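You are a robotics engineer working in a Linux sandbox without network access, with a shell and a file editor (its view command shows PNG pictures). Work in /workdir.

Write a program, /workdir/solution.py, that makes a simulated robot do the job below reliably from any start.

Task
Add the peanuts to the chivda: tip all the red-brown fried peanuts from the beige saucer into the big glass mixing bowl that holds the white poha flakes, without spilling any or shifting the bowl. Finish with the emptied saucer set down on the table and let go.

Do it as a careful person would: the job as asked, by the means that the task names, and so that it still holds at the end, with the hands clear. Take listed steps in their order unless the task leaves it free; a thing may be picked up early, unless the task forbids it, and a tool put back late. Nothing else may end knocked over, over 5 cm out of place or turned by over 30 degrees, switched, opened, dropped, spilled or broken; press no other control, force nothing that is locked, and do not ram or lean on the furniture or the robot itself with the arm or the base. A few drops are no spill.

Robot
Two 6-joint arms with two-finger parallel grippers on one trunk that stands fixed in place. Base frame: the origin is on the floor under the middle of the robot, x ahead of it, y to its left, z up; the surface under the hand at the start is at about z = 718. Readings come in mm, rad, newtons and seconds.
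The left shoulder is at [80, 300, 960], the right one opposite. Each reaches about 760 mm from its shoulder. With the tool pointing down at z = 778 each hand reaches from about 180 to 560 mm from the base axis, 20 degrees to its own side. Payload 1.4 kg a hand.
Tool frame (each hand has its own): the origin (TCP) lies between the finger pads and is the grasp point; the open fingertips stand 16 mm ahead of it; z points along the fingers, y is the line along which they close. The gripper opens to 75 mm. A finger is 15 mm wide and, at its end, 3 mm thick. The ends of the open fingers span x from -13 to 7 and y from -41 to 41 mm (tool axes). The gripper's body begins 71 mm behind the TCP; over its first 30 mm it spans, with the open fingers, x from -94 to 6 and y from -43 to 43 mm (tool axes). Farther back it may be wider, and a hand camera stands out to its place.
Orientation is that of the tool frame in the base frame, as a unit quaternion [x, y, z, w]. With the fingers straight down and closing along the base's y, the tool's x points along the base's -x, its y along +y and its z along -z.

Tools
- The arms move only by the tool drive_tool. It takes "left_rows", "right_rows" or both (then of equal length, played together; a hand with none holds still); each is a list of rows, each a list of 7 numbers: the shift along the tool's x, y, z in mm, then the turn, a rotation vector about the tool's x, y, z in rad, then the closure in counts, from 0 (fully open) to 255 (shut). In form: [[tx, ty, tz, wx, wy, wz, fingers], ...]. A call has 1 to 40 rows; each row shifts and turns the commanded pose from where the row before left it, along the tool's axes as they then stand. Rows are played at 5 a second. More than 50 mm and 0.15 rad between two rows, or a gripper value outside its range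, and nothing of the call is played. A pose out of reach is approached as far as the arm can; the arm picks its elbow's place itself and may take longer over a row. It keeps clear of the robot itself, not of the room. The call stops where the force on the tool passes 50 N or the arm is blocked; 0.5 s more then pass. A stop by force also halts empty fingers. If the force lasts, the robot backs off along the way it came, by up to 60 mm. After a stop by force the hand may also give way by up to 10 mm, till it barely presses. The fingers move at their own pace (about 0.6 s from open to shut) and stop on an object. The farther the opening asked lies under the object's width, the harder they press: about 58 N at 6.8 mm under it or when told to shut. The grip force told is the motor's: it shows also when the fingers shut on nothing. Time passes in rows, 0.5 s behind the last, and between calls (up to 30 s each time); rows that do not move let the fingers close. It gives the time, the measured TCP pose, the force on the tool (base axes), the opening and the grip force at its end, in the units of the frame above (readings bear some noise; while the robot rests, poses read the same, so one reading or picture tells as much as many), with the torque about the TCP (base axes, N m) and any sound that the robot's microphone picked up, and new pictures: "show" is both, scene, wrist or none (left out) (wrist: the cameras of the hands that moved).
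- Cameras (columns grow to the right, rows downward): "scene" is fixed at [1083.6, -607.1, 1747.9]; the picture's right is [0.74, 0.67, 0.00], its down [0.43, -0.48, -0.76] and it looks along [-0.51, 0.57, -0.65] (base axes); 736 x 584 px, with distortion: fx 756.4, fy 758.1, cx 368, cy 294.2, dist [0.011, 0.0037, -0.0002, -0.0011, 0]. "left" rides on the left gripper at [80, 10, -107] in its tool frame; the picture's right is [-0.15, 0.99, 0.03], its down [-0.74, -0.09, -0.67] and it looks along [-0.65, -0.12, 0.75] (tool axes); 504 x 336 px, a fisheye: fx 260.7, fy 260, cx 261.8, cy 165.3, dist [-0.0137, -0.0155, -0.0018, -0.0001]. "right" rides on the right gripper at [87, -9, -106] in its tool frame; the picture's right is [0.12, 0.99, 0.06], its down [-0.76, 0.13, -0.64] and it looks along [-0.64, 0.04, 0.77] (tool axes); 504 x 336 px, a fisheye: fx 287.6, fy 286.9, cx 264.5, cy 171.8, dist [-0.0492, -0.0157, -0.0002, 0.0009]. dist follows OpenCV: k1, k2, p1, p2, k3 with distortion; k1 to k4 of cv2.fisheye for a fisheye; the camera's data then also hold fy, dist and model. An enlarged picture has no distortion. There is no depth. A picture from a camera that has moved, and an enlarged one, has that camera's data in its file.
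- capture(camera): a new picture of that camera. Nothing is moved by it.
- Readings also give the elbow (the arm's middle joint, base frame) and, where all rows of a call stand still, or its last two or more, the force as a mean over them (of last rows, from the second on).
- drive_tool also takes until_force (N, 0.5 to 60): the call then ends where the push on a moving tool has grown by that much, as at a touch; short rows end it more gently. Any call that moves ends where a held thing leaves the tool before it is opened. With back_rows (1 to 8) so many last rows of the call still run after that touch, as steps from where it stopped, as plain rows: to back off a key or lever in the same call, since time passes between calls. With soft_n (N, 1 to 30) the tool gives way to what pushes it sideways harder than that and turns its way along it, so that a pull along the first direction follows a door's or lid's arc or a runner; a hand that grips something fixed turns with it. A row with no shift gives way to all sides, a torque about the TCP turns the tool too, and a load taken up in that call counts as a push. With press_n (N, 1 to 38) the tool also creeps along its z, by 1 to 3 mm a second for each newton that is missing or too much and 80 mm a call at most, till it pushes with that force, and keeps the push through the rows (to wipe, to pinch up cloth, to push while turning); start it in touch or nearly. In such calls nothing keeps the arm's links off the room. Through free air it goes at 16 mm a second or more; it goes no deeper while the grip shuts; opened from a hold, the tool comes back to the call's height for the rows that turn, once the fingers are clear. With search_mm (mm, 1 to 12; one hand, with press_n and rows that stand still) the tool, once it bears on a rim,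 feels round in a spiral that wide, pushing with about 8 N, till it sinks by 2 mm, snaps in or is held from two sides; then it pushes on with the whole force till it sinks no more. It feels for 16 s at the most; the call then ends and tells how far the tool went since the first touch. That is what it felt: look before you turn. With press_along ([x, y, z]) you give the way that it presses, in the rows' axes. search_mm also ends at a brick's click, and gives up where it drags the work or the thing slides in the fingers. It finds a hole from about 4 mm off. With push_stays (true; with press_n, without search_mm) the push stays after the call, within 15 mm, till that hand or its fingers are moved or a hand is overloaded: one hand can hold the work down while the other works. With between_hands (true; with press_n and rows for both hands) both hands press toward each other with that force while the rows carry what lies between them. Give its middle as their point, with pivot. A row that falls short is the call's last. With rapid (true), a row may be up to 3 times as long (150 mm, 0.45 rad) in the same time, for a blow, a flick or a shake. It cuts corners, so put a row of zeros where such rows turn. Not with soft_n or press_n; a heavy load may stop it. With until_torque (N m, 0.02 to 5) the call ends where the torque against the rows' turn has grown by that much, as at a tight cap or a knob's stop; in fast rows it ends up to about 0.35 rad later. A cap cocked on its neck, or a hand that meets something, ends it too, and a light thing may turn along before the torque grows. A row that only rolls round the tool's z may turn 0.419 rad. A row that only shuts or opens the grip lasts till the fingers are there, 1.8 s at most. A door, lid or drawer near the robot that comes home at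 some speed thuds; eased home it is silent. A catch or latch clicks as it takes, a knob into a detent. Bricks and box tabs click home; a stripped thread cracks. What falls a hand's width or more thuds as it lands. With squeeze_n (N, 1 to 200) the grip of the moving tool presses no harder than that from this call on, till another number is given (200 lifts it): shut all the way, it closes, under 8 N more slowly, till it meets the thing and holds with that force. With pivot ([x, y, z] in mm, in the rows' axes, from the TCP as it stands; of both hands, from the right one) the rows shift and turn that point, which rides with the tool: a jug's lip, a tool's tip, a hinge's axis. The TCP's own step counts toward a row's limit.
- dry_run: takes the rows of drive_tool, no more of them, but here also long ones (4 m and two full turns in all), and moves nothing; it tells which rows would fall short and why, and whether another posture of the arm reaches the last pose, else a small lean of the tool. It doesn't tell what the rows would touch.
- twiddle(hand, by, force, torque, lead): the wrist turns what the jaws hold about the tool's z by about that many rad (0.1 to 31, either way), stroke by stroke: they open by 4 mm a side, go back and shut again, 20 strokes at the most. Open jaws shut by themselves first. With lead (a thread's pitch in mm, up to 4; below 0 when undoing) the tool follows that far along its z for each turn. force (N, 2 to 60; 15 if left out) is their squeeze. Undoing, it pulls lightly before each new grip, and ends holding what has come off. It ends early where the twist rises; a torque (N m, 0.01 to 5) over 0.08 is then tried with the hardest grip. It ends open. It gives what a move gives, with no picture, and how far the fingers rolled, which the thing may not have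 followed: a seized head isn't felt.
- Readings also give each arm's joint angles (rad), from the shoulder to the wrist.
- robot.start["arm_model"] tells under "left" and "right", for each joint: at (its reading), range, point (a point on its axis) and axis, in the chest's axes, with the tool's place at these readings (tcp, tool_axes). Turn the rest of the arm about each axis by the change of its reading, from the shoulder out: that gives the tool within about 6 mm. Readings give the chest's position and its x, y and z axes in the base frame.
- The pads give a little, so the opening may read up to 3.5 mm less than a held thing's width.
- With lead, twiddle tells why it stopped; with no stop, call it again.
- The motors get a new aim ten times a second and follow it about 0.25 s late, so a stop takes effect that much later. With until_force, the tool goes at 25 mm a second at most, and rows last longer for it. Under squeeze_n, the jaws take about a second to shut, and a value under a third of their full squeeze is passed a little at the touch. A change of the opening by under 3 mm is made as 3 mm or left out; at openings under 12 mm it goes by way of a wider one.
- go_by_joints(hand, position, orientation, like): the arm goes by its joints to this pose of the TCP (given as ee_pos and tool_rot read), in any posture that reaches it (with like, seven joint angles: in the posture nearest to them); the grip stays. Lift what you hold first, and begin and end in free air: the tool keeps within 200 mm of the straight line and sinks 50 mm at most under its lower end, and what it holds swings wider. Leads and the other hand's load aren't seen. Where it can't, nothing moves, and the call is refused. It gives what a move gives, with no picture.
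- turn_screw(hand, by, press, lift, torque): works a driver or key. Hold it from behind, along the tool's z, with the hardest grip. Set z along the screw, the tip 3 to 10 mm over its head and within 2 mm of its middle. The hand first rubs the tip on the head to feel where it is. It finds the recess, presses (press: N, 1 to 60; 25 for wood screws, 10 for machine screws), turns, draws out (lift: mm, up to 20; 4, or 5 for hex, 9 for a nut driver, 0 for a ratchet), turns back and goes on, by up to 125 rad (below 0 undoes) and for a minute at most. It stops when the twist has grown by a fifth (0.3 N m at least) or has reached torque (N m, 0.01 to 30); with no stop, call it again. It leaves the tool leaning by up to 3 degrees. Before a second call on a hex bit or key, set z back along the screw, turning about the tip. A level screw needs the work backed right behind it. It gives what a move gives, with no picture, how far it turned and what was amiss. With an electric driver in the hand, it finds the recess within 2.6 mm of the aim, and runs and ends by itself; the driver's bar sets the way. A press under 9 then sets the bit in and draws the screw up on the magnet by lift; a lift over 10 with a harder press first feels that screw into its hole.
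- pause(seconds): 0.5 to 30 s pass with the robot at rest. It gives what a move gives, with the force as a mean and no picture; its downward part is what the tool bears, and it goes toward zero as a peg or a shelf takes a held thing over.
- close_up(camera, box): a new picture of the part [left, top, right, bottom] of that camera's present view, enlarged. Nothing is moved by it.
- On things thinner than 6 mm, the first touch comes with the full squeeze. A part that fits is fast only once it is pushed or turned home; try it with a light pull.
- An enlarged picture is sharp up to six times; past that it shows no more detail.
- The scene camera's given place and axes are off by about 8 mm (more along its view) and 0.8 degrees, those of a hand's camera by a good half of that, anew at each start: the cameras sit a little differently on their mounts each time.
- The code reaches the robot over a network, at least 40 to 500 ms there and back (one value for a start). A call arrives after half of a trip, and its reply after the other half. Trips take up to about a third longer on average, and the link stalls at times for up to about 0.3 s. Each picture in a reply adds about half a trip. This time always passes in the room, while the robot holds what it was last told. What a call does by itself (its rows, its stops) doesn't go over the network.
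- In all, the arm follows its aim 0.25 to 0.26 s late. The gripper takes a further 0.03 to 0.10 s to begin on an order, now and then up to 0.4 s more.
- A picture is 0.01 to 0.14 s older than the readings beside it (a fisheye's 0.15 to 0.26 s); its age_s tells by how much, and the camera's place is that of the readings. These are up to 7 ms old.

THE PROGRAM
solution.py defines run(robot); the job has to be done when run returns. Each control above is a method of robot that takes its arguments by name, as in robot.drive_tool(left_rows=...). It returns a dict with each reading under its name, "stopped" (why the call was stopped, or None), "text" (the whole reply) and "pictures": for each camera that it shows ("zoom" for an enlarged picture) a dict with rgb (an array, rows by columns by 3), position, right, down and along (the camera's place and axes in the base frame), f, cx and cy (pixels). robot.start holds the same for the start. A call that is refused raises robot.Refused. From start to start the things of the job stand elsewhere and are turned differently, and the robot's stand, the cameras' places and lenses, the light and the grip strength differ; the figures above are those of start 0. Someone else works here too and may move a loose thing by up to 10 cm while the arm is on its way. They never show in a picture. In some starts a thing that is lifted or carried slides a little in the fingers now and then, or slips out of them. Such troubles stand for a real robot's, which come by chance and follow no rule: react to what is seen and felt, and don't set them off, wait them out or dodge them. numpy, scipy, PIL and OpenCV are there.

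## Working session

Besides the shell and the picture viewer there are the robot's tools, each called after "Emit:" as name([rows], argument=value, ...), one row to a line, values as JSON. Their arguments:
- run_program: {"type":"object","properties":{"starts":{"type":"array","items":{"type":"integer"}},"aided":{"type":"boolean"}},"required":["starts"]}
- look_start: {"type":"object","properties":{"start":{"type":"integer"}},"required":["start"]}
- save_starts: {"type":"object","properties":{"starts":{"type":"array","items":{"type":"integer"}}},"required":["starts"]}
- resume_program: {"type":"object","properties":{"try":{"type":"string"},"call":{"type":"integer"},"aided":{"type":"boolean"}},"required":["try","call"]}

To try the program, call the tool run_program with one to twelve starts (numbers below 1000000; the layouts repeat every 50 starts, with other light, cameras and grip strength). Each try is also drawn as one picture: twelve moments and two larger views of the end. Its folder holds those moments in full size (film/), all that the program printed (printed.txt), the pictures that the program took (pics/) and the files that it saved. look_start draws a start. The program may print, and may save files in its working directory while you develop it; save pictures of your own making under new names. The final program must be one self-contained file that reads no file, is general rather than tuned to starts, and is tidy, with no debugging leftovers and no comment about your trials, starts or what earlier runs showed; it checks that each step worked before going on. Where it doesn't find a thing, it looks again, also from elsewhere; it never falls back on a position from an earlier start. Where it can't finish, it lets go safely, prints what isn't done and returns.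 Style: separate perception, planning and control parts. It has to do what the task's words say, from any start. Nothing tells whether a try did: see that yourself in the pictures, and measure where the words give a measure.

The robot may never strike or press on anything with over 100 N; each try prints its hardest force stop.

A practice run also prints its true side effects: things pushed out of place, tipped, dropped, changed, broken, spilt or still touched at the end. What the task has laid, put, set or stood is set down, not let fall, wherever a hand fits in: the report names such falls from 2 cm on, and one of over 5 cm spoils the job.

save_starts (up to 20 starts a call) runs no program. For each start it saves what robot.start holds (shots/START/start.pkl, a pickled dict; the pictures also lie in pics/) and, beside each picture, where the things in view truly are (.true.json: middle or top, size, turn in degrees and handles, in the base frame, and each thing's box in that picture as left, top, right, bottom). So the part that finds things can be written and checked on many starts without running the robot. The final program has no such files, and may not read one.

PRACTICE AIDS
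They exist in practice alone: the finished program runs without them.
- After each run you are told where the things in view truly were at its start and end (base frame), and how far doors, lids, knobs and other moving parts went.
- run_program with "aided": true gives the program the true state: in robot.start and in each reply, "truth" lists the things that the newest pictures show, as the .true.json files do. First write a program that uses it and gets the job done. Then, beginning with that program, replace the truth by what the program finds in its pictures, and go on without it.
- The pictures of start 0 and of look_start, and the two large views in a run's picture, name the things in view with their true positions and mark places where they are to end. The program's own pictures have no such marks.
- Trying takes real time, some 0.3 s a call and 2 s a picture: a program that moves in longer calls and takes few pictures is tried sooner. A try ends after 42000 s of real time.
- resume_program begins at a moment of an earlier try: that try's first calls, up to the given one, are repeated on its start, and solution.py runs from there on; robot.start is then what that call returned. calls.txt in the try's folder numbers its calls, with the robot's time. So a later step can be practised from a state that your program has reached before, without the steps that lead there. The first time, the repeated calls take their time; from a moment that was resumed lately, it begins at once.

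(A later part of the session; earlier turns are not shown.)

```bash
cd /workdir && cat src/c_belief.py src/d_plan.py
```

```text
Shot = namedtuple("Shot", "camera view joints")


class Belief:
    """Kalman filter over both rims (x, y, z, radius) and the errors of the cameras and the arms."""

    SCENE_ERRORS = [10.0] * 3 + [0.7 * DEG] * 3
    ARM_ERRORS = {"zero": np.array([1, 1.2, 1.5, 3, 3, 3]) * DEG, "shift": [8.0, 5.0, 5.0], "tilt": [0.8 * DEG] * 2,
                  "camera": [CAMERA_DOUBT] * 3 + [0.35 * DEG] * 3,
                  "play": np.array([0.25, 0.2, 0.25, 0.35, 0.35, 0.35]) * DEG}
    EDGE_ERROR = 3.0        # of one traced point; generous, since neighbours err alike
    GATE = 25.0

    def __init__(self, chains):
        self.chains, self.known = chains, set()
        blocks = {SAUCER: [1e3, 1e3, 3, 2.5], BOWL: [1e3, 1e3, 9, 3], "scene": self.SCENE_ERRORS}
        blocks.update({(hand, part): sigma for hand in HANDS for part, sigma in self.ARM_ERRORS.items()})
        ends = np.cumsum([len(sigma) for sigma in blocks.values()])
        self.at = {key: np.arange(end - len(sigma), end) for (key, sigma), end in zip(blocks.items(), ends)}
        self.x, table = np.zeros(ends[-1]), np.zeros(ends[-1])
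        for kind, radius in USUAL_RADIUS.items():
            self.x[self.at[kind][2:]] = USUAL_TABLE + HEIGHT[kind] * radius, radius
            table[self.at[kind][2]] = 35.0
        scale = 0.06 * self.x
        self.cov = np.diag(np.concatenate(list(blocks.values())) ** 2) + np.outer(scale, scale) + np.outer(table, table)

    def circle(self, kind, x=None):
        state = (self.x if x is None else x)[self.at[kind]]
        return Circle(state[:3], UP, state[3])

    def table(self):
        """The table's height, taken on the safe side."""
        saucer, z = self.circle(SAUCER), self.at[SAUCER][2]
        return saucer.centre[2] - HEIGHT[SAUCER] * saucer.radius + 1.5 * np.sqrt(self.cov[z, z])

    def chain(self, hand, x=None):
        """The arm as it truly stands for given joint readings."""
        zero, play, shift, tilt = ((self.x if x is None else x)[self.at[hand, part]]
                                   for part in ("zero", "play", "shift", "tilt"))
        return self.chains[hand].corrected(zero + play, shift, tilt)

    def view(self, shot, x=None):
        """A shot's view from where its camera truly is."""
        x = self.x if x is None else x
        position, rot = shot.view.position, shot.view.rot
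        if shot.camera == "scene":
            error = x[self.at["scene"]]
            return shot.view.seen_from(position + error[:3], turn(error[3:]) @ rot)
        error = x[self.at[shot.camera, "camera"]]
        read, true = self.chains[shot.camera].pose(shot.joints), self.chain(shot.camera, x).pose(shot.joints)
        return shot.view.seen_from(true[0] + true[1] @ ((position - read[0]) @ read[1] + error[:3]),
                                   true[1] @ turn(error[3:]) @ read[1].T @ rot)

    def arm_moved(self, hand, change):
        """The play in the joints is taken up anew as they turn."""
        play = self.at[hand, "play"]
        keep = np.ones(len(self.x))
        keep[play] = 0.8 * np.exp(-norm(change) / 0.5)
        self.x, self.cov = self.x * keep, self.cov * np.outer(keep, keep)
        self.cov[play, play] += (1 - keep[play] ** 2) * self.ARM_ERRORS["play"] ** 2

    def touched(self, kind):
        place = self.at[kind][:2]
        self.cov[place, place] += 3.0 ** 2

    def calibrate(self, shot, opening):
        """Learns where a hand's camera sits from the open fingers in its picture."""
        tool = self.chains[shot.camera].pose(shot.joints)
        shift = trace_fingers(shot.view, tool, opening)
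        if shift is None:
            return
        lever = FINGER_OUTLINE.mean(0) * [1, 0, 1] - (shot.view.position - tool[0]) @ tool[1]
        terms = np.zeros((3, len(self.x)))
        terms[:, self.at[shot.camera, "camera"]] = np.hstack([np.eye(3), np.cross(np.eye(3), lever).T])
        self.x, self.cov = kalman(self.x, self.cov, terms, shift - terms @ self.x, [0.6, 0.4, 1.0])

    def fused(self, kind, shot, sighting, drift):
        """(surprise, state, covariance) after a sighting, if the vessel may have moved by about drift."""
        place = self.at[kind][:2]
        keys = ["scene"] if shot.camera == "scene" else [(shot.camera, part) for part in self.ARM_ERRORS]
        used = np.concatenate([self.at[key] for key in [kind] + keys])
        cov, x = self.cov.copy(), self.x.copy()
        cov[place, place] += drift ** 2
        if drift:
            x[place] = sighting.circle.centre[:2]
        weight = norm(sighting.circle.centre - shot.view.position) / self.EDGE_ERROR

        def misses(x, circle=None):
            view = self.view(shot, x)
            return rim_misses(sighting.rays @ view.rot.T, view.position, circle or self.circle(kind, x)) * weight

        own = misses(self.x, sighting.circle)
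        for _ in range(4):
            error = misses(x)
            jacobian = np.zeros((len(error), len(x)))
            jacobian[:, used] = np.transpose([misses(x + step) - error for step in np.eye(len(x))[used] / 1e4]) * 1e4
            inverse = np.linalg.inv(jacobian @ cov @ jacobian.T + np.eye(len(error)))
            news = jacobian @ (x - self.x) - error
            gain = cov @ jacobian.T @ inverse
            x = self.x + gain @ news
        rest = np.eye(len(x)) - gain @ jacobian
        return news @ inverse @ news - own @ own, x, rest @ cov @ rest.T + gain @ gain.T

    def absorb(self, kind, shot, sightings):
        """Takes in the sighting that best fits the vessel, where it was or moved along the table, if any does."""
        options = []
        for sighting in sightings:
            for drift in (0.0, 60.0) if kind in self.known else (60.0,):
                surprise, x, cov = self.fused(kind, shot, sighting, drift)
                reach = min(norm((self.circle(kind, x).centre - chain.base)[:2]) for chain in self.chains.values())
                if surprise < self.GATE and reach < 950:
                    options.append((surprise + 12 * bool(drift) - 30 * sighting.share * sighting.clarity ** 2, x, cov))
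        if options:
            _, self.x, self.cov = min(options, key=lambda option: option[0])
            self.known.add(kind)
        return bool(options)

    @staticmethod
    def convincing(view, kind, sighting):
        if sighting.share < 0.3:
            return sighting.share > 0.16 and sighting.clarity > 0.85
        return sighting.clarity > 0.65 and likeness(view, kind, sighting.circle) > 0.15

    def locate(self, kind, shot):
        """Looks for a standing vessel in a shot. Tells whether it was seen."""
        view, guess = self.view(shot), self.circle(kind)
        lean = 0.015
        if shot.camera != "scene":
            wrist = self.at[shot.camera, "zero"][3:]
            lean = 0.03 + np.sqrt(self.cov[wrist, wrist].mean())
            return self.absorb(kind, shot, search_rim(view, kind, guess, 1200, lean))
        sightings = [trace_rim(view, kind, circles_near(guess, lean), np.zeros(5), 9)]
        if sightings[0].clarity < 0.9 or sightings[0].share < 0.45:
            sightings += search_rim(view, kind, guess, 160, lean)
        return self.absorb(kind, shot, [s for s in sightings if self.convincing(view, kind, s)])


# ======================================================================================
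# Planning
# ======================================================================================

WALL = 45 * DEG     # slope of the saucer's wall
BITE = 0.0          # how far past the saucer's edge the TCP goes; any deeper, the fingertips pinch peanuts
PAD = 6.0           # how far the middle of the pads lies beside the TCP, away from the camera
INSET = 2.2         # how far the middle of the wall lies inside the traced edge
NEAR = 30.0         # how far back from the grip the fingers are lined up with the wall
LIFT = 20.0         # how high over its place the saucer is held to be looked at
HOVER = (55.0, 35.0)                                # how far back and up from the grip the approach begins
CAMERA = np.array([83.0, 0.0, -106.0])              # about where a hand's camera sits, in the tool frame
FREE_SIGHT = unit(np.array([-0.47, 0.0, 0.88]))     # and where it looks past the fingers

# The tipping motion: tilt of the saucer, height of its lip over the bowl's rim, how far the lip stays
# short of the bowl's middle along the pouring direction, and how much it matters that it is there.
TILTS = np.arange(0, 130, 10) * DEG
LIP_HEIGHT = np.interp(TILTS / DEG, [0, 20, 40, 60, 90, 120], [64, 42, 24, 12, 6, 12])
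LIP_BACK = np.interp(TILTS / DEG, [0, 20, 40, 60, 120], [-30, -10, 10, 16, 5])
LIP_WEIGHT = np.interp(TILTS / DEG, [0, 20, 50], [0.02, 0.1, 1.0])

# To the fingers the wall is a ring of flats: their number, the opening (mm) on the middle of one,
# and how much wider that is toward the corner, where the squeeze bears on a wedge.
FLATS, FLAT_OPENING = 16, 3.85
WEDGE = np.array([0, 1.5, 3, 5, 7.5, 11.25]) * DEG, [0, 0.1, 0.5, 1.2, 1.55, 1.7]

Hold = namedtuple("Hold", "side centre rot")           # the saucer's pose in the tool frame
Pour = namedtuple("Pour", "cost directions shorts lips")
Grip = namedtuple("Grip", "cost heading")


def usual_hold(side, radius):
    """The saucer pinched by its wall, with the camera to the left (side 1) or right (side -1).

    The saucer's frame lies in the middle of its rim, with x away from the fingers and z up.
    """
    z = np.array([np.cos(WALL), 0, -np.sin(WALL)])
    x = np.array([0.0, side, 0])
    rot = np.array([x, np.cross(z, x), z])
    return Hold(side, rot @ [radius, 0, 0] - [PAD, side * INSET, BITE], rot)


def tool_pose(hold, centre, rot):
    """The tool pose that puts a held saucer at this centre and rotation."""
    tool = rot @ hold.rot.T
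    return centre - tool @ hold.centre, tool


def backed_off(pose, back, rise=0.0):
    return pose[0] - back * pose[1][..., 2] + rise * UP, pose[1]


def bowl_gap(points, bowl):
    """Distance of points from the bowl's wall and from the board under it."""
    flat = np.stack([norm((points - bowl.centre)[..., :2]) - bowl.radius, points[..., 2] - bowl.centre[2]], -1)
    wall = segment_gap(flat, np.zeros(2), np.array([-0.2, -0.8]) * bowl.radius)
    return np.minimum(wall - BEAD * bowl.radius, flat[..., 1] + bowl.radius)


def shortfall(value, wanted, scale):
    return (np.maximum(wanted - value, 0) / scale) ** 2


def strain(chain, q):
    """Cost of postures near the joints' limits or near a stretched elbow."""
    return shortfall(chain.margin(q), 0.18, 0.04) + shortfall(q[..., 2] - chain.KINK, 0.5, 0.25)


def fit_joints(chain, poses, point=np.zeros(3)):
    """Joints for tool poses. Where the wrist cannot turn so far, a point of the tool frame keeps its place."""
    goal, rot = poses[0] + poses[1] @ point, poses[1]
    for _ in range(6):
        q = np.clip(chain.solve((goal - rot @ point, rot)), chain.low + 0.03, chain.high - 0.03)
        rot = chain.pose(q)[1]
    return q


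def pour_poses(side, radius, bowl, stage, direction, short, lip):
    """Saucer poses (centre, rotation) at stages of the tipping, which may lie between those of TILTS.

    It pours along direction, displaced by short, over the point of its rim that is lip away from the fingers.
    """
    tilt, height, back = (np.interp(stage, np.arange(len(TILTS)), table) for table in (TILTS, LIP_HEIGHT, LIP_BACK))
    tipped = about(2, direction) @ about(1, tilt)
    aim = bowl.centre + short + height[..., None] * UP - back[..., None] * heading(direction)
    return aim - radius * tipped[..., 0], tipped @ about(2, side * (lip - np.pi))


def cheapest_path(costs, axes):
    """Cheapest run through a grid of costs for each stage, where a step costs its squared length on the axes."""
    totals = [costs[0]]
    for cost in costs[1:]:
        total = totals[-1]
        for i, axis in enumerate(axes):
            total = np.moveaxis((np.moveaxis(total, i, -1)[..., None, :] + (axis[:, None] - axis) ** 2).min(-1), -1, i)
        totals.append(total + cost)
    path, steps = [], 0
    for total in totals[::-1]:
        path.insert(0, np.unravel_index(np.argmin(total + steps), total.shape))
        steps = sum((grid - grid[path[0]]) ** 2 for grid in np.meshgrid(*axes, indexing="ij"))
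    return totals[-1].min(), np.array(path)


def plan_pour(chain, hold, radius, bowl):
    """The best way to tip the saucer sideways over the bowl, with the hand clear of it and on its near side."""
    outward = bearing(bowl.centre - chain.base)
    directions = outward + hold.side * np.arange(48, 160, 8) * DEG
    shorts = np.array([0.0, 8, 16, 24, 33, 44, 56, 70, 90])
    lips = np.arange(76, 150, 8) * DEG
    stage, direction, short, lip = np.ix_(np.arange(len(TILTS)), directions, shorts, lips)
    centre, rot = pour_poses(hold.side, radius, bowl, stage, direction, -short[..., None] * heading(outward), lip)
    tool = tool_pose(hold, centre, rot)
    balls = placed(tool, HAND_BALLS[:, :3])
    hand_gap = (bowl_gap(balls, bowl) - HAND_BALLS[:, 3]).min(-1)
    saucer_gap = bowl_gap(placed((centre, rot[..., :1, :, :]), saucer_shell(radius)), bowl).min(-1)
    sideways = abs((balls - bowl.centre) @ heading(outward + np.pi / 2)).max(-1)
    costs = (strain(chain, chain.solve(tool)) + shortfall(hand_gap, 30, 6) + shortfall(saucer_gap, 18, 4)
             + LIP_WEIGHT[stage] * (short / 14) ** 2 + shortfall(-sideways, -110, 35)
             + shortfall(lip, 100 * DEG, 40 * DEG))
    cost, path = cheapest_path(costs, [directions / (22 * DEG), shorts / 28, lips / (22 * DEG)])
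    return Pour(cost, directions[path[:, 0]], -shorts[path[:, 1], None] * heading(outward), lips[path[:, 2]])


def pour_path(pour, hold, radius, bowl, stages):
    """Tool poses at the given stages of a planned pour."""
    def at(values):
        return np.interp(stages, np.arange(len(TILTS)), gaussian_filter1d(values, 0.6, mode="nearest"))

    short = np.stack([at(column) for column in pour.shorts.T], -1)
    return tool_pose(hold, *pour_poses(hold.side, radius, bowl, stages, at(pour.directions), short, at(pour.lips)))


def trunk_gap(chain, q):
    """Distance of the hand from its own upper arm and from the beam that carries the arms."""
    balls = placed(chain.pose(q), HAND_BALLS[:, :3])
    beam = norm(np.maximum(abs(balls - [30, 0, chain.base[2] - 110]) - [100, abs(chain.base[1]) + 100, 45], 0))
    links = chain.links(q)
    own = segment_gap(balls, links[..., :1, :] - 40 * UP, links[..., 1:2, :]) - 45
    return (np.minimum(beam, own) - HAND_BALLS[:, 3]).min(-1)


def headroom(chain, q, table, bowl):
    """How far the hand is above the low things on the table, the bowl and the tall things behind that."""
    balls = placed(chain.pose(q), HAND_BALLS[:, :3])
    offset = balls - bowl.centre
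    tops = table + 40 + ramp(norm(offset[..., :2]), bowl.radius + 110, bowl.radius + 50) * (bowl.centre[2] - table - 30)
    tops = np.maximum(tops, table + 230 * ramp(offset @ heading(bearing(bowl.centre - chain.base)), -110, -30))
    return (balls[..., 2] - HAND_BALLS[:, 3] - tops).min(-1)


def plan_grip(chain, hold, saucer):
    """The best heading from which to pinch the saucer's wall."""
    swing = np.arange(-40, 135, 5) * DEG
    headings = bearing(saucer.centre - chain.base) + hold.side * swing
    grip = tool_pose(hold, saucer.centre, about(2, headings))
    cost = ((swing - 15 * DEG) / (40 * DEG)) ** 2
    for back, rise in ((0, 0), (NEAR, 0), HOVER, (0, 80)):
        q = chain.solve(backed_off(grip, back, rise))
        cost = cost + strain(chain, q) + shortfall(trunk_gap(chain, q), 50, 10)
    return Grip(cost.min(), headings[cost.argmin()])


def plan_seat(angles, openings):
    """From the openings felt at angles round the rim: how far round from the last the pads would lie flat (0: there)."""
    def wedge(offset):
        return np.interp(abs(wrap(offset * FLATS)) / FLATS, *WEDGE)

    steps = np.linspace(-np.pi, np.pi, 60, endpoint=False) / FLATS
    step, bias, slop, angle = np.ix_(steps, np.linspace(-0.9, 0.9, 19), np.linspace(-1.5, 1.5, 7) * DEG, angles - angles[-1])
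    excess = wedge(angle + slop - step)
    fits = np.exp(-0.5 * ((FLAT_OPENING + bias + excess - openings) / 0.18) ** 2) + 0.01
    odds = fits[..., -1:] * fits[..., :-1].mean(2, keepdims=True).prod(3, keepdims=True) * np.exp(-0.5 * (bias / 0.3) ** 2)
    if np.sum(odds * excess[..., -1:]) < 0.3 * odds.sum():
        return 0.0
    return steps[np.argmin(np.minimum(wedge(steps[:, None] - steps), 0.8) @ odds.sum((1, 2, 3)))]


def plan_look(chain, target, table, bowl, roll=0.0):
    """Joints at which the hand's camera looks down at a point, past the fingers."""
    lean, distance = (a.ravel() for a in np.meshgrid(np.arange(110, 215, 5) * DEG, np.arange(230, 500, 20)))
    rot = about(2, bearing(target - chain.base)) @ about(1, lean) @ about(2, roll)
    sight = rot @ FREE_SIGHT
    q = chain.solve((target - rot @ CAMERA - distance[:, None] * sight, rot))
    cost = (strain(chain, q) + shortfall(trunk_gap(chain, q), 70, 10) + shortfall(headroom(chain, q, table, bowl), 65, 8)
            + ((distance - 250) / 100) ** 2 + shortfall(-sight[:, 2], 0.9, 0.15))
    return q[cost.argmin()]


def plan_travel(chain, start, end, table, bowl):
    """A joint path for the empty hand, arched as far as needed to clear what stands on the table."""
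    t = np.linspace(0, 1, 30)[:, None]
    position, rot = chain.pose(start + t * (end - start))
    arches = np.array([0.0, 25, 50, 80, 120])
    paths = chain.solve((position + arches[:, None, None] * np.sin(np.pi * t) * UP, rot))
    paths = np.clip(paths, chain.low, chain.high)
    costs = shortfall(headroom(chain, paths, table, bowl), 45, 15) + shortfall(trunk_gap(chain, paths), 50, 10)
    return paths[np.argmin(costs.sum(1) + arches / 10)]


def rest_posture(yaw):
    """Folded up, with the hand high and pointing down."""
    return np.array([yaw, -0.1, 1.45, 1.3, 0.0, 0.0])


def plan_parking(chain, targets, other_base, camera):
    """A rest posture that leaves the other arm its way to the targets and the fixed camera its view."""
    yaws = np.arange(-20, 85, 10) * DEG
    q = np.array([rest_posture(chain.outward * yaw) for yaw in yaws])
    points = np.concatenate([chain.links(q)[:, 1:], placed(chain.pose(q), HAND_BALLS[[0, -1], :3])], 1)
    cost = (yaws / (60 * DEG)) ** 2
    for target in targets:
        cost += shortfall(segment_gap(points[..., :2], other_base[:2], target[:2]).min(1), 300, 25)
        cost += shortfall(segment_gap(points, camera, target).min(1), 170, 60)
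    return q[cost.argmin()]


def plan_carry(chain, hold, start, end):
    """Tool poses that take the level saucer between two poses, moving sideways only at the greater height."""
    t = np.linspace(0, 1, 40)
    first, last = start[0] - chain.base, end[0] - chain.base
    rising = last[2] > first[2]
    upward = np.sin(np.pi / 2 * ramp(t, 0, 0.5)) if rising else 1 - np.sin(np.pi / 2 * ramp(t, 1, 0.5))
    onward = (1 - np.cos(np.pi * (ramp(t, 0.1, 1) if rising else ramp(t, 0, 0.9)))) / 2
    reach = norm(first[:2]) + onward * (norm(last[:2]) - norm(first[:2]))
    centre = reach[:, None] * heading(bearing(first) + onward * wrap(bearing(last) - bearing(first)))
    centre[:, 2] = first[2] + upward * (last[2] - first[2])
    return tool_pose(hold, chain.base + centre, turn(onward[:, None] * rotvec_of(end[1] @ start[1].T)) @ start[1])


def choose_hand(chains, saucer, bowl):
    """(cost, hand, side) of the best way to do the job with any of these arms."""
    options = []
    for hand, chain in chains.items():
        for side in (1, -1):
            hold = usual_hold(side, saucer.radius)
            cost = plan_grip(chain, hold, saucer).cost + plan_pour(chain, hold, saucer.radius, bowl).cost
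            options.append((cost, hand, side))
    return min(options)
```

```bash
cd /workdir && cat src/e_control.py src/f_job.py; cat build.sh
```

```text
# ======================================================================================
# Control
# ======================================================================================

FULL_OPENING = 75.0
ROWS_A_SECOND, ROWS_A_CALL, ROW_SHIFT, ROW_TURN = 5, 40, 48.0, 0.145

Pace = namedtuple("Pace", "speed spin")     # mm/s and rad/s at the most
BRISK, STEADY, SLOW = Pace(200.0, 0.68), Pace(110.0, 0.4), Pace(35.0, 0.2)


class Setback(Exception):
    """A step did not work; the message says what was seen or felt."""


class Arm:
    """Plays joint paths on one arm. It aims ahead by the lag that friction and a load cause, and learns that lag."""

    FRICTION = np.array([0.18, 0.48, 0.33, 0.4, 0.35, 0.25]) * DEG
    STIFFNESS = np.array([80.0, 80, 80, 14, 14, 14])     # N m/rad

    def __init__(self, robot, hand):
        self.robot, self.hand, self.chain = robot, hand, Chain(hand, robot.start)
        self.joints, self.opening = self.state(robot.start)
        self.aim, self.sense, self.asked_opening = self.joints, np.zeros(6), FULL_OPENING
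        self.load, self.load_point = 0.0, np.zeros(3)
        # What is learnt: each joint's lag beyond the usual friction, and the weight (N) of a full load.
        self.model = np.r_[np.zeros(6), 2.4]
        self.cov = np.diag(np.r_[[0.3 * DEG] * 6, 0.6] ** 2)

    def state(self, reply):
        return self.chain.joints(reply[self.hand + "_joint angles"]), reply[self.hand + "_opening"]

    def lag_terms(self, q):
        sag = self.load * self.chain.levers(q, self.load_point) / self.STIFFNESS
        return np.column_stack([np.eye(6), -sag])

    def lag(self, q):
        return self.sense * self.FRICTION + self.lag_terms(q) @ self.model

    def learn(self):
        news = self.aim - self.joints - self.lag(self.joints)
        self.cov += np.diag(np.r_[[0.1 * DEG] * 6, 0.12 * self.load] ** 2)
        self.model, self.cov = kalman(self.model, self.cov, self.lag_terms(self.joints), news, 0.2 * DEG)

    def rows_to(self, aim, opening):
        """Rows that take the commanded pose on to these joints."""
        start, end = self.chain.pose(self.aim), self.chain.pose(aim)
        shift, twist = (end[0] - start[0]) @ start[1], rotvec_of(start[1].T @ end[1])
        count = int(max(norm(shift) / ROW_SHIFT, norm(twist) / ROW_TURN)) + 1
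        self.aim, self.asked_opening = aim, opening
        closure = 255 * (1 - opening / FULL_OPENING)
        return [np.r_[shift @ turn(i * twist / count) / count, twist / count, closure].tolist() for i in range(count)]

    def play(self, rows, **options):
        for first in range(0, len(rows), ROWS_A_CALL):
            reply = self.robot.drive_tool(**{self.hand + "_rows": rows[first:first + ROWS_A_CALL]}, **options)
            self.joints, self.opening = self.state(reply)
            if reply["stopped"]:
                self.aim, self.sense = self.joints, np.zeros(6)
                self.cov[:6, :6] += np.eye(6) * DEG ** 2
                raise Setback(f"the {self.hand} arm was stopped: {reply['stopped']}")

    def follow(self, path, pace, load=None, free=True):
        """Eases along a joint path from where the arm is, while its share of the load changes to the given one."""
        path = path + np.linspace(1, 0, len(path))[:, None] * (self.joints - path[0])
        position, rot = self.chain.pose(path)
        turns = np.maximum(norm(rotvec_of(rot[1:] @ np.swapaxes(rot[:-1], 1, 2))), abs(np.diff(path, axis=0)).max(1) / 1.5)
        times = np.r_[0, np.cumsum(np.maximum(norm(np.diff(position, axis=0)) / pace.speed, turns / pace.spin) + 1e-6)]
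        load_from, load_to = self.load, self.load if load is None else load
        count = 3 + int(ROWS_A_SECOND * np.pi / 2 * max(times[-1], abs(load_to - load_from)))
        rows, last = [], self.joints
        for share in (1 - np.cos(np.pi * np.arange(1, count + 1) / count)) / 2:
            q = np.array([np.interp(share * times[-1], times, column) for column in path.T])
            self.sense = np.clip(self.sense + (q - last) / (0.06 * DEG), -1, 1)
            self.load, last = load_from + share * (load_to - load_from), q
            rows += self.rows_to(np.clip(q + self.lag(q), self.chain.low, self.chain.high), self.asked_opening)
        self.play(rows + self.rows_to(self.aim, self.asked_opening))
        if free:
            self.learn()

    def grip(self, opening, **options):
        self.play(2 * self.rows_to(self.aim, opening), **options)

    def wait(self, seconds):
        self.joints, self.opening = self.state(self.robot.pause(seconds=seconds))


# ======================================================================================
# The job
# ======================================================================================

ATTEMPTS, REGRIPS, PINCHES = 7, 2, 7
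AJAR = 15.0                     # the opening for going over the saucer's edge and along its wall
WALL_OPENING = (1.5, 8.0)       # what the opening reads with that wall, and nothing else, between the pads
FIRST_TOUCH, SQUEEZE = 6.0, 30.0    # N; firm, yet not so hard that the jaws jolt the peanuts out
SLIDE_LIMIT = 7.0               # how far the saucer may slide out before it is taken anew
PEANUT_AREA = 10.0              # mm2; a small part of one peanut
AIMING_STAGES, POURING_STAGES = (2, 4, 4), (6, 7.5, 9, 10.5, 12)

# By about how much the saucer shifts and turns in the tool frame, as it is gripped and as it is carried.
GRIP_DOUBT = np.array([3, 2.5, 5, 2.5 * DEG, 4 * DEG, 5 * DEG])
SLIDE_DOUBT = np.array([2, 0.7, 4, 2 * DEG, 8 * DEG, 3 * DEG])

Tipping = namedtuple("Tipping", "plan bowl stage")


class Job:
    def __init__(self, robot):
        self.robot = robot
        self.arms = {hand: Arm(robot, hand) for hand in HANDS}
        self.belief = self.blank_belief()
        self.arm, self.side = self.arms[HANDS[0]], 1
        self.hold = None        # the saucer's pose in the fingers, while it is held
        self.first_hold = None  # that pose when it was gripped
        self.home = None        # its pose where it stood on the table
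        self.tipping = None     # the pour under way, while it is over the bowl
        self.emptied, self.dropped, self.regrips = False, False, 0

    def blank_belief(self):
        return Belief({hand: arm.chain for hand, arm in self.arms.items()})

    @property
    def chain(self):
        return self.belief.chain(self.arm.hand)

    @property
    def tool(self):
        return self.chain.pose(self.arm.joints)

    @property
    def saucer(self):
        return self.belief.circle(SAUCER)

    @property
    def bowl(self):
        return self.belief.circle(BOWL)

    @property
    def held(self):
        """The pose of the saucer in the hand, in the base frame."""
        position, rot = self.tool
        return position + rot @ self.hold.centre, rot @ self.hold.rot

    # ---- Looking ----

    def shoot(self, camera):
        """A new shot, in which what the robot hides is masked."""
        raw = View(self.robot.capture(camera=camera)["pictures"][camera])
        shot = Shot(camera, raw, self.arm.joints)
        if camera != "scene" and self.arm.asked_opening == FULL_OPENING:
            self.belief.calibrate(shot, self.arm.opening)
        view = without_fingers(self.belief.view(shot), self.tool, self.arm.opening)
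        if camera == "scene":
            for hand, arm in self.arms.items():
                view = without_arm(view, self.belief.chain(hand), arm.joints)
        return shot._replace(view=view.seen_from(raw.position, raw.rot))

    def sees(self, kind, shot):
        if self.hold:
            view = self.belief.view(shot).without(placed(self.held, saucer_shell(1.04 * self.saucer.radius)))
            shot = shot._replace(view=view.seen_from(shot.view.position, shot.view.rot))
        return self.belief.locate(kind, shot)

    def finds_both(self, camera):
        shot = self.shoot(camera)
        for kind in (BOWL, SAUCER):
            self.sees(kind, shot)
        return self.belief.known == {BOWL, SAUCER}

    def check_hold(self, doubt=SLIDE_DOUBT):
        """Makes sure that the saucer is still in the fingers, and measures how it lies there."""
        if self.arm.opening < WALL_OPENING[0]:
            raise Setback("the saucer has left the fingers")
        shot = self.shoot(self.arm.hand)
        self.hold = trace_held(self.belief.view(shot), self.tool, self.hold, self.saucer.radius, doubt)
        self.arm.load_point = self.hold.centre - 0.22 * self.saucer.radius * self.hold.rot[:, 2]
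        return shot

    # ---- Moving ----

    def move(self, path, pace, **how):
        before = self.arm.joints
        self.arm.follow(path, pace, **how)
        self.belief.arm_moved(self.arm.hand, self.arm.joints - before)

    def move_straight(self, pose, pace, **how):
        self.move(fit_joints(self.chain, straight(self.tool, pose)), pace, **how)

    def travel(self, joints):
        """Takes the empty hand up from the table and on to a posture."""
        table, bowl = self.belief.table(), self.bowl
        rise = min(70 - headroom(self.chain, self.arm.joints, table, bowl), 120)
        if rise > 30:
            self.move_straight(backed_off(self.tool, 0, rise), STEADY)
        if abs(joints - self.arm.joints).max() > 2 * DEG:
            self.move(plan_travel(self.chain, self.arm.joints, joints, table, bowl), BRISK)

    def look_at(self, target, roll=0.0):
        self.travel(plan_look(self.chain, target, self.belief.table(), self.bowl, roll))

    def park(self):
        other = next(arm for arm in self.arms.values() if arm is not self.arm)
        camera = np.array(self.robot.start["pictures"]["scene"]["position"], float)
        self.travel(plan_parking(self.chain, [self.saucer.centre, self.bowl.centre], other.chain.base, camera))

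    def carry(self, pose):
        self.move(fit_joints(self.chain, plan_carry(self.chain, self.hold, self.held, pose), self.hold.centre), BRISK)

    def tip_to(self, goal, pace):
        plan, bowl, stage = self.tipping
        poses = pour_path(plan, self.hold, self.saucer.radius, bowl, np.linspace(stage, goal, 25))
        lip = self.hold.centre + self.hold.rot @ heading(self.side * (np.pi - plan.lips[int(goal)])) * self.saucer.radius
        self.move(fit_joints(self.chain, poses, lip), pace)
        self.tipping = Tipping(plan, bowl, goal)

    # ---- Steps ----

    def survey(self):
        """Finds both vessels: with the fixed camera, then with the arms out of its way, then with the hands' cameras."""
        if self.finds_both("scene"):
            return
        for yaw in (10 * DEG, 70 * DEG):
            for self.arm in self.arms.values():
                self.travel(rest_posture(self.arm.chain.outward * yaw))
            if self.finds_both("scene"):
                return
        for self.arm in self.arms.values():
            chain = self.arm.chain
            for yaw, distance in ((70, 400), (35, 400), (0, 550), (-25, 550), (-45, 400)):
                spot = chain.base + distance * heading(chain.outward * yaw * DEG)
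                self.look_at(np.r_[spot[:2], self.belief.table() + 100])
                if self.finds_both(self.arm.hand):
                    return
            self.travel(rest_posture(chain.outward * 70 * DEG))
        missing = " and the ".join(sorted({BOWL, SAUCER} - self.belief.known))
        self.belief = self.blank_belief()
        raise Setback(f"the {missing} could not be found")

    def inspect(self, kind):
        """Measures a vessel from close by. Gives the shot that shows it."""
        for roll in (0.0, 50 * DEG, -50 * DEG):
            self.look_at(self.belief.circle(kind).centre, roll)
            shot = self.shoot(self.arm.hand)
            if self.sees(kind, shot):
                return shot
            self.sees(kind, self.shoot("scene"))
        self.park()
        self.belief = self.blank_belief()
        raise Setback(f"the hand's camera does not show the {kind} where it was seen")

    def prepare(self):
        """Picks the hand for the job, parks the other, and measures the vessels."""
        self.survey()
        _, hand, _ = choose_hand({hand: self.belief.chain(hand) for hand in HANDS}, self.saucer, self.bowl)
        self.arm = self.arms[HANDS[1 - HANDS.index(hand)]]
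        self.park()
        self.arm = self.arms[hand]
        self.finds_both("scene")
        for kind in (BOWL, SAUCER):
            self.inspect(kind)
        _, _, self.side = choose_hand({hand: self.chain}, self.saucer, self.bowl)

    def approach(self):
        """Brings the fingers over the saucer's edge, by sight. Gives the heading of the grip."""
        planned = self.saucer
        direction = plan_grip(self.chain, usual_hold(self.side, planned.radius), planned).heading
        self.arm.grip(AJAR)
        self.travel(fit_joints(self.chain, backed_off(self.grip_pose(direction), HOVER[0], HOVER[1] + 40)))
        self.steer(direction, *HOVER, tolerance=8.0)
        self.steer(direction, NEAR)
        return direction

    def steer(self, direction, back=0.0, rise=0.0, tolerance=2.0):
        """Takes the hand to a place back and up from the grip, and corrects it by what its camera shows."""
        for _ in range(3):
            self.move_straight(backed_off(self.grip_pose(direction), back, rise), STEADY if rise else SLOW)
            if not self.sees(SAUCER, self.shoot(self.arm.hand)):
                raise Setback("the saucer was lost from sight on the way to it")
            miss = norm(backed_off(self.grip_pose(direction), back, rise)[0] - self.tool[0])
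            if miss > 5 * tolerance:
                raise Setback("the saucer is no longer where it was")
            if miss < tolerance:
                return

    def grip_pose(self, direction):
        return tool_pose(usual_hold(self.side, self.saucer.radius), self.saucer.centre, about(2, direction))

    def pinch(self, direction):
        self.steer(direction)
        self.arm.grip(0.0, squeeze_n=FIRST_TOUCH)
        self.arm.grip(0.0, squeeze_n=SQUEEZE)
        self.belief.touched(SAUCER)
        if not WALL_OPENING[0] < self.arm.opening < WALL_OPENING[1]:
            raise Setback(f"the fingers closed to {self.arm.opening:.1f} mm, which is not the saucer's wall")

    def seat(self, direction):
        """Pinches the wall at places along the rim till the pads lie flat on it. Gives the heading of that grip."""
        def angles():
            pads = placed(self.chain.pose(np.array(postures)), np.array([[-PAD, 0, 0]]))[:, 0]
            return bearing(self.saucer.centre - pads)

        postures, openings = [], []
        while True:
            self.pinch(direction)
            postures.append(self.arm.joints)
            openings.append(self.arm.opening)
            step = plan_seat(angles(), openings)
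            if not step or len(openings) == PINCHES:
                return direction
            self.arm.grip(AJAR)
            self.sees(SAUCER, self.shoot(self.arm.hand))
            direction = angles()[-1] + step

    def pick_up(self):
        """Pinches the saucer's wall, takes up its weight and lifts it clear of the table."""
        direction = self.seat(self.approach())
        self.hold, self.home = usual_hold(self.side, self.saucer.radius), (self.saucer.centre, about(2, direction))
        self.check_hold(GRIP_DOUBT)
        self.first_hold = self.hold
        self.move_straight(backed_off(self.tool, 0, 4), SLOW, load=1.0, free=False)
        self.move_straight(tool_pose(self.hold, self.home[0] + LIFT * UP, self.home[1]), SLOW)
        self.check_hold()
        self.check_bite()

    def check_bite(self):
        """Sets the saucer down for a new grip if it has slid toward the fingertips."""
        slid = self.hold.centre[2] - self.first_hold.centre[2]
        if slid > SLIDE_LIMIT and self.regrips < REGRIPS:
            self.regrips += 1
            self.put_back()
            raise Setback(f"the saucer slid by {slid:.0f} mm in the fingers")

    def line_up(self):
        """Takes the saucer over the bowl and tips it so far that nothing rolls out yet, keeping an eye on the bowl."""
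        plan = plan_pour(self.chain, self.hold, self.saucer.radius, self.bowl)
        position, rot = pour_path(plan, self.hold, self.saucer.radius, self.bowl, np.zeros(()))
        self.carry((position + rot @ self.hold.centre, rot @ self.hold.rot))
        self.tipping, seen = Tipping(plan, self.bowl, 0), False
        for stage in AIMING_STAGES:
            shot = self.check_hold()
            if self.tipping.stage == 0:
                self.check_bite()
            seen |= self.sees(BOWL, shot) or self.sees(BOWL, self.shoot("scene"))
            if norm(self.bowl.centre - self.tipping.bowl.centre) > 15:
                raise Setback("the bowl is no longer where it was")
            self.tipping = self.tipping._replace(bowl=self.bowl)
            self.tip_to(stage, STEADY)
        if not seen:
            self.put_back()
            raise Setback("the bowl was not seen under the saucer")

    def pour(self):
        self.line_up()
        for stage in POURING_STAGES:
            self.check_hold()
            self.tip_to(stage, SLOW)
        self.arm.wait(1.5)
        self.emptied = True
        self.check_hold()

    def level(self):
        if self.tipping and self.tipping.stage:
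            self.tip_to(0, BRISK)
            self.check_hold()
        self.tipping = None

    def put_back(self):
        """Sets the saucer down where it stood."""
        self.level()
        centre, rot = self.home
        self.carry((centre + LIFT * UP, rot))
        self.check_hold()
        self.move_straight(tool_pose(self.hold, centre, rot), SLOW, free=False)
        self.move_straight(tool_pose(self.hold, centre - 1.5 * UP, rot), SLOW, load=0.0, free=False)
        self.let_go()

    def let_go(self):
        """Opens the fingers a little and draws them back along themselves."""
        self.hold = self.tipping = None
        self.arm.grip(AJAR)
        self.move_straight(backed_off(self.tool, HOVER[0]), SLOW, load=0.0)
        self.move_straight(backed_off(self.tool, 0, 50), STEADY)
        self.arm.grip(FULL_OPENING)

    def check_result(self):
        """Makes sure that the saucer stands on the table and is empty."""
        if not self.belief.known:
            self.survey()
        view = self.belief.view(self.inspect(SAUCER))
        self.emptied = peanut_area(view, self.saucer) < PEANUT_AREA
        if not self.emptied:
            raise Setback("peanuts are left in the saucer")

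    def recover(self):
        """Leaves the saucer level in the hand, or else the hand open and clear of it."""
        if self.hold and self.arm.opening > WALL_OPENING[0]:
            self.level()
        elif self.arm.asked_opening < FULL_OPENING:
            self.dropped |= self.hold is not None
            self.let_go()

    def attempt(self):
        """Does what is left of the job."""
        self.recover()
        if not self.emptied:
            if not self.hold:
                self.prepare()
                self.pick_up()
            self.pour()
        if self.hold:
            self.put_back()
        self.check_result()
        self.park()

    def give_up(self):
        self.recover()
        if self.hold:
            self.put_back()
        self.park()


def succeeds(robot, action, attempts):
    for _ in range(attempts):
        try:
            action()
            return True
        except (Setback, robot.Refused) as trouble:
            print("Setback:", trouble)
    return False


def run(robot):
    job = Job(robot)
    if succeeds(robot, job.attempt, ATTEMPTS):
        print("Done: the saucer was tipped out over the bowl and stands empty on the table.")
    else:
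        succeeds(robot, job.give_up, 3)
        print("Not done:", "the saucer is not seen on the table." if job.emptied else "the peanuts are not all in the bowl.")
    if job.dropped:
        print("The saucer slipped out of the fingers on the way; peanuts may have been spilt.")
#!/bin/bash
cd /workdir && cat src/a_head.py src/b_see.py src/c_belief.py src/d_plan.py src/e_control.py src/f_job.py > tmp/sol.py
cat tmp/sol.py dev/wrap.py > tmp/soldev.py
if [ "$1" = final ]; then cp tmp/sol.py solution.py; else cp tmp/soldev.py solution.py; fi
python3 -c "import ast;ast.parse(open('/workdir/solution.py').read())"
```

```bash
cd /workdir && export OMP_NUM_THREADS=1 && cat tmp/h4.py && cat dev/wrap.py && python3 tmp/h4.py 3 041_start18 && ls; ls runs 2>/dev/null | tail -5
```

```text
"""h4.py RUN..: the pictures in which the peanut area was measured"""
import sys,re;sys.path.insert(0,'/workdir/tmp')
from replay import *
from sol import *
ims=[]
for run in sys.argv[1:]:
    L=load_log(run)
    for i,a in re.findall(r'\[ *(\d+) [^]]*\] peanut area (\S+)',open(f'/workdir/runs/{run}/printed.txt').read()):
        r=L[int(i)][2];p=list(r['pictures'].values())[0];T=[t for t in r['truth'] if t['name']==SA][0];c=View(p).project(np.array(T['centre']))[0]
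        im=cv2.resize(cv2.getRectSubPix(np.ascontiguousarray(p['rgb'][...,::-1]),(190,190),(float(c[0]),float(c[1]))),None,fx=1.6,fy=1.6)
        cv2.putText(im,f'{run} {a[:5]}',(3,14),0,.5,(0,255,255),1);ims.append(im)
cv2.imwrite('/workdir/tmp/m0.png',grid(ims,4))


# ---------------- development wrapper ----------------
import pickle, traceback, time as _time
np.set_printoptions(suppress=True, precision=1, linewidth=220)
_SA, _BO = 'saucer of fried peanuts', 'glass mixing bowl'
_S = dict(truth={}, t=0, n=0)
class _Rec:
    def __init__(s, robot):
        s._r, s.start, s.Refused, s.log = robot, robot.start, robot.Refused, []
        s._note('start', {}, robot.start)
    def _note(s, name, kw, r):
        d = dict(r)
        d['pictures'] = {c: {k: v for k, v in p.items() if k != 'rgb'} for c, p in (r.get('pictures') or {}).items()}
        s.log.append((name, kw, d)); _S['n'] = len(s.log) - 1
        for t in r.get('truth') or []: _S['truth'][t['name']] = t
        if 't' in r: _S['t'] = r['t']; _S['last'] = d
    def __getattr__(s, name):
        def call(**kw):
            r = getattr(s._r, name)(**kw); s._note(name, kw, r); return r
        return call
def _p(*a): print(f"[{_S['n']:3d} {_S['t']:5.1f}]", *a)
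def _tr(name):
    t = _S['truth'].get(name)
    return None if t is None else (np.array([*t['centre'][:2], t['foot_top_z'][1]], float), t.get('tilt', 0), np.array(t['centre'], float))
def _patch():
    o_move, o_sees, o_hold, o_grip, o_abs, o_th, o_pa = Job.move, Job.sees, Job.check_hold, Arm.grip, Belief.fused, trace_rim, peanut_area
    def move(s, path, pace, **how):
        o_move(s, path, pace, **how); a = s.arm
        _p('move', a.hand[0], 'err', a.chain.pose(a.joints)[0] - a.chain.pose(path[-1])[0], 'dq', (a.joints - path[-1]) / DEG, 'q', (a.joints / DEG).round(), 'W %.2f' % a.model[-1], 'f', _S['last'][a.hand + '_contact_force'], 'op', a.opening)
    F = []
    def fused(s, kind, shot, g, drift):
        r = o_abs(s, kind, shot, g, drift); F.append('(%.2f %.2f d%d s%.1f)' % (g.share, g.clarity, drift, r[0])); return r
    def sees(s, kind, shot):
        F.clear(); T.clear(); ok = o_sees(s, kind, shot); t = _tr(_SA if kind == SAUCER else _BO); c = s.belief.circle(kind)
        _p('sees', kind, shot.camera, ok, c.centre, 'r %.1f' % c.radius, '' if t is None else c.centre - t[0], ' '.join(F[:4]) or T[:1]); return ok
    T = []
    def trace(*a):
        g = o_th(*a); T.append('%.2f/%.2f' % (g.share, g.clarity)); return g
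    def check_hold(s, *a):
        r = o_hold(s, *a); u = usual_hold(s.side, s.saucer.radius); t = _tr(_SA); c, R = s.held
        tcp = ([-PAD, 0, 0] - s.hold.centre) @ s.hold.rot; tcp[0] = -norm(tcp[:2])
        _p('hold', 'bite', np.array([(tcp[0] + s.saucer.radius) * .71 - tcp[2] * .71, (tcp[0] + s.saucer.radius) * .71 + tcp[2] * .71]), 'cx %.1f' % s.hold.centre[0], 'rot', rotvec_of(s.hold.rot @ u.rot.T) / DEG, 'op', s.arm.opening, 'tilt %.1f' % (np.arccos(R[2, 2]) / DEG),
           '' if t is None else f'true {t[1]} err {c - .19 * s.saucer.radius * R[:, 2] - t[2]}', lipinfo(s, t, R)); return r
    def lipinfo(s, t, R):
        b = _tr(_BO)
        if t is None or b is None or not s.tipping: return ''
        r = s.saucer.radius; n = R[:, 2]; c = t[2] + .19 * r * n; d = unit(n * [1, 1, 0]); down = unit(-UP + n * n[2])
        bowl = Circle(b[0] - 3 * UP, UP, s.bowl.radius); lip = c + r * down - bowl.centre
        balls = placed(s.tool, HAND_BALLS[:, :3]) + c - s.held[0]
        return 'lip %s gap %.0f hand %.0f' % (np.array([lip @ d, lip @ np.cross(UP, d), lip[2]]).round(), bowl_gap(placed((c, R), saucer_shell(r, 48)), bowl).min(), (bowl_gap(balls, bowl) - HAND_BALLS[:, 3]).min())
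    def grip(s, o, **k):
        o_grip(s, o, **k); _p('grip', o, s.opening, _S['last'][s.hand + '_gripper_force'])
    o_seat = plan_seat
    def ps(a, o):
        r = o_seat(a, o); t = _S['truth'].get(_SA)
        _p('seat', o[-1], 'step %.1f' % (r / DEG), 'off %.1f' % ((a[-1] / DEG - t['yaw']) % 22.5 - 11.25) if t else ''); return r
    globals()['plan_seat'] = ps
    def pa(*a):
        r = o_pa(*a); _p('peanut area', r); return r
    Job.move, Job.sees, Job.check_hold, Arm.grip, Belief.fused = move, sees, check_hold, grip, fused
    globals()['trace_rim'] = trace; globals()['peanut_area'] = pa
    for name in ('survey', 'prepare', 'approach', 'line_up', 'level', 'put_back', 'let_go', 'check_result'):
        def mk(o, name):
            def f(s, *a):
                _p('==', name, s.arm.hand, s.side, 'zero', s.belief.x[s.belief.at[s.arm.hand, 'zero']] / DEG, 'cam', s.belief.x[s.belief.at[s.arm.hand, 'camera']][:3], 'F', s.arm.model[:6] / DEG * 10); return o(s, *a)
            return f
        if hasattr(Job, name): setattr(Job, name, mk(getattr(Job, name), name))
_patch()
_run = run
def run(robot):
    _S.update(truth={}, t=0, n=0)
    rec = _Rec(robot)
    try: _run(rec)
    except Exception: print(traceback.format_exc())
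    if not (type(robot).__name__ == 'Replay'): pickle.dump(rec.log, open('log.pkl', 'wb'))
    print(' ' * 3000 * (not (type(robot).__name__ == 'Replay')) + 'end', _S['t'])
041_start13
041_start18
041_start2
041_start20
041_start26Traceback (most recent call last):
  File "/workdir/tmp/h4.py", line 7, in <module>
    L=load_log(run)
  File "/workdir/tmp/replay.py", line 5, in load_log
    L=pickle.load(open(f'/workdir/runs/{run}/log.pkl','rb'))
                  ~~~~^^^^^^^^^^^^^^^^^^^^^^^^^^^^^^^^^^^^^
FileNotFoundError: [Errno 2] No such file or directory: '/workdir/runs/3/log.pkl'
```

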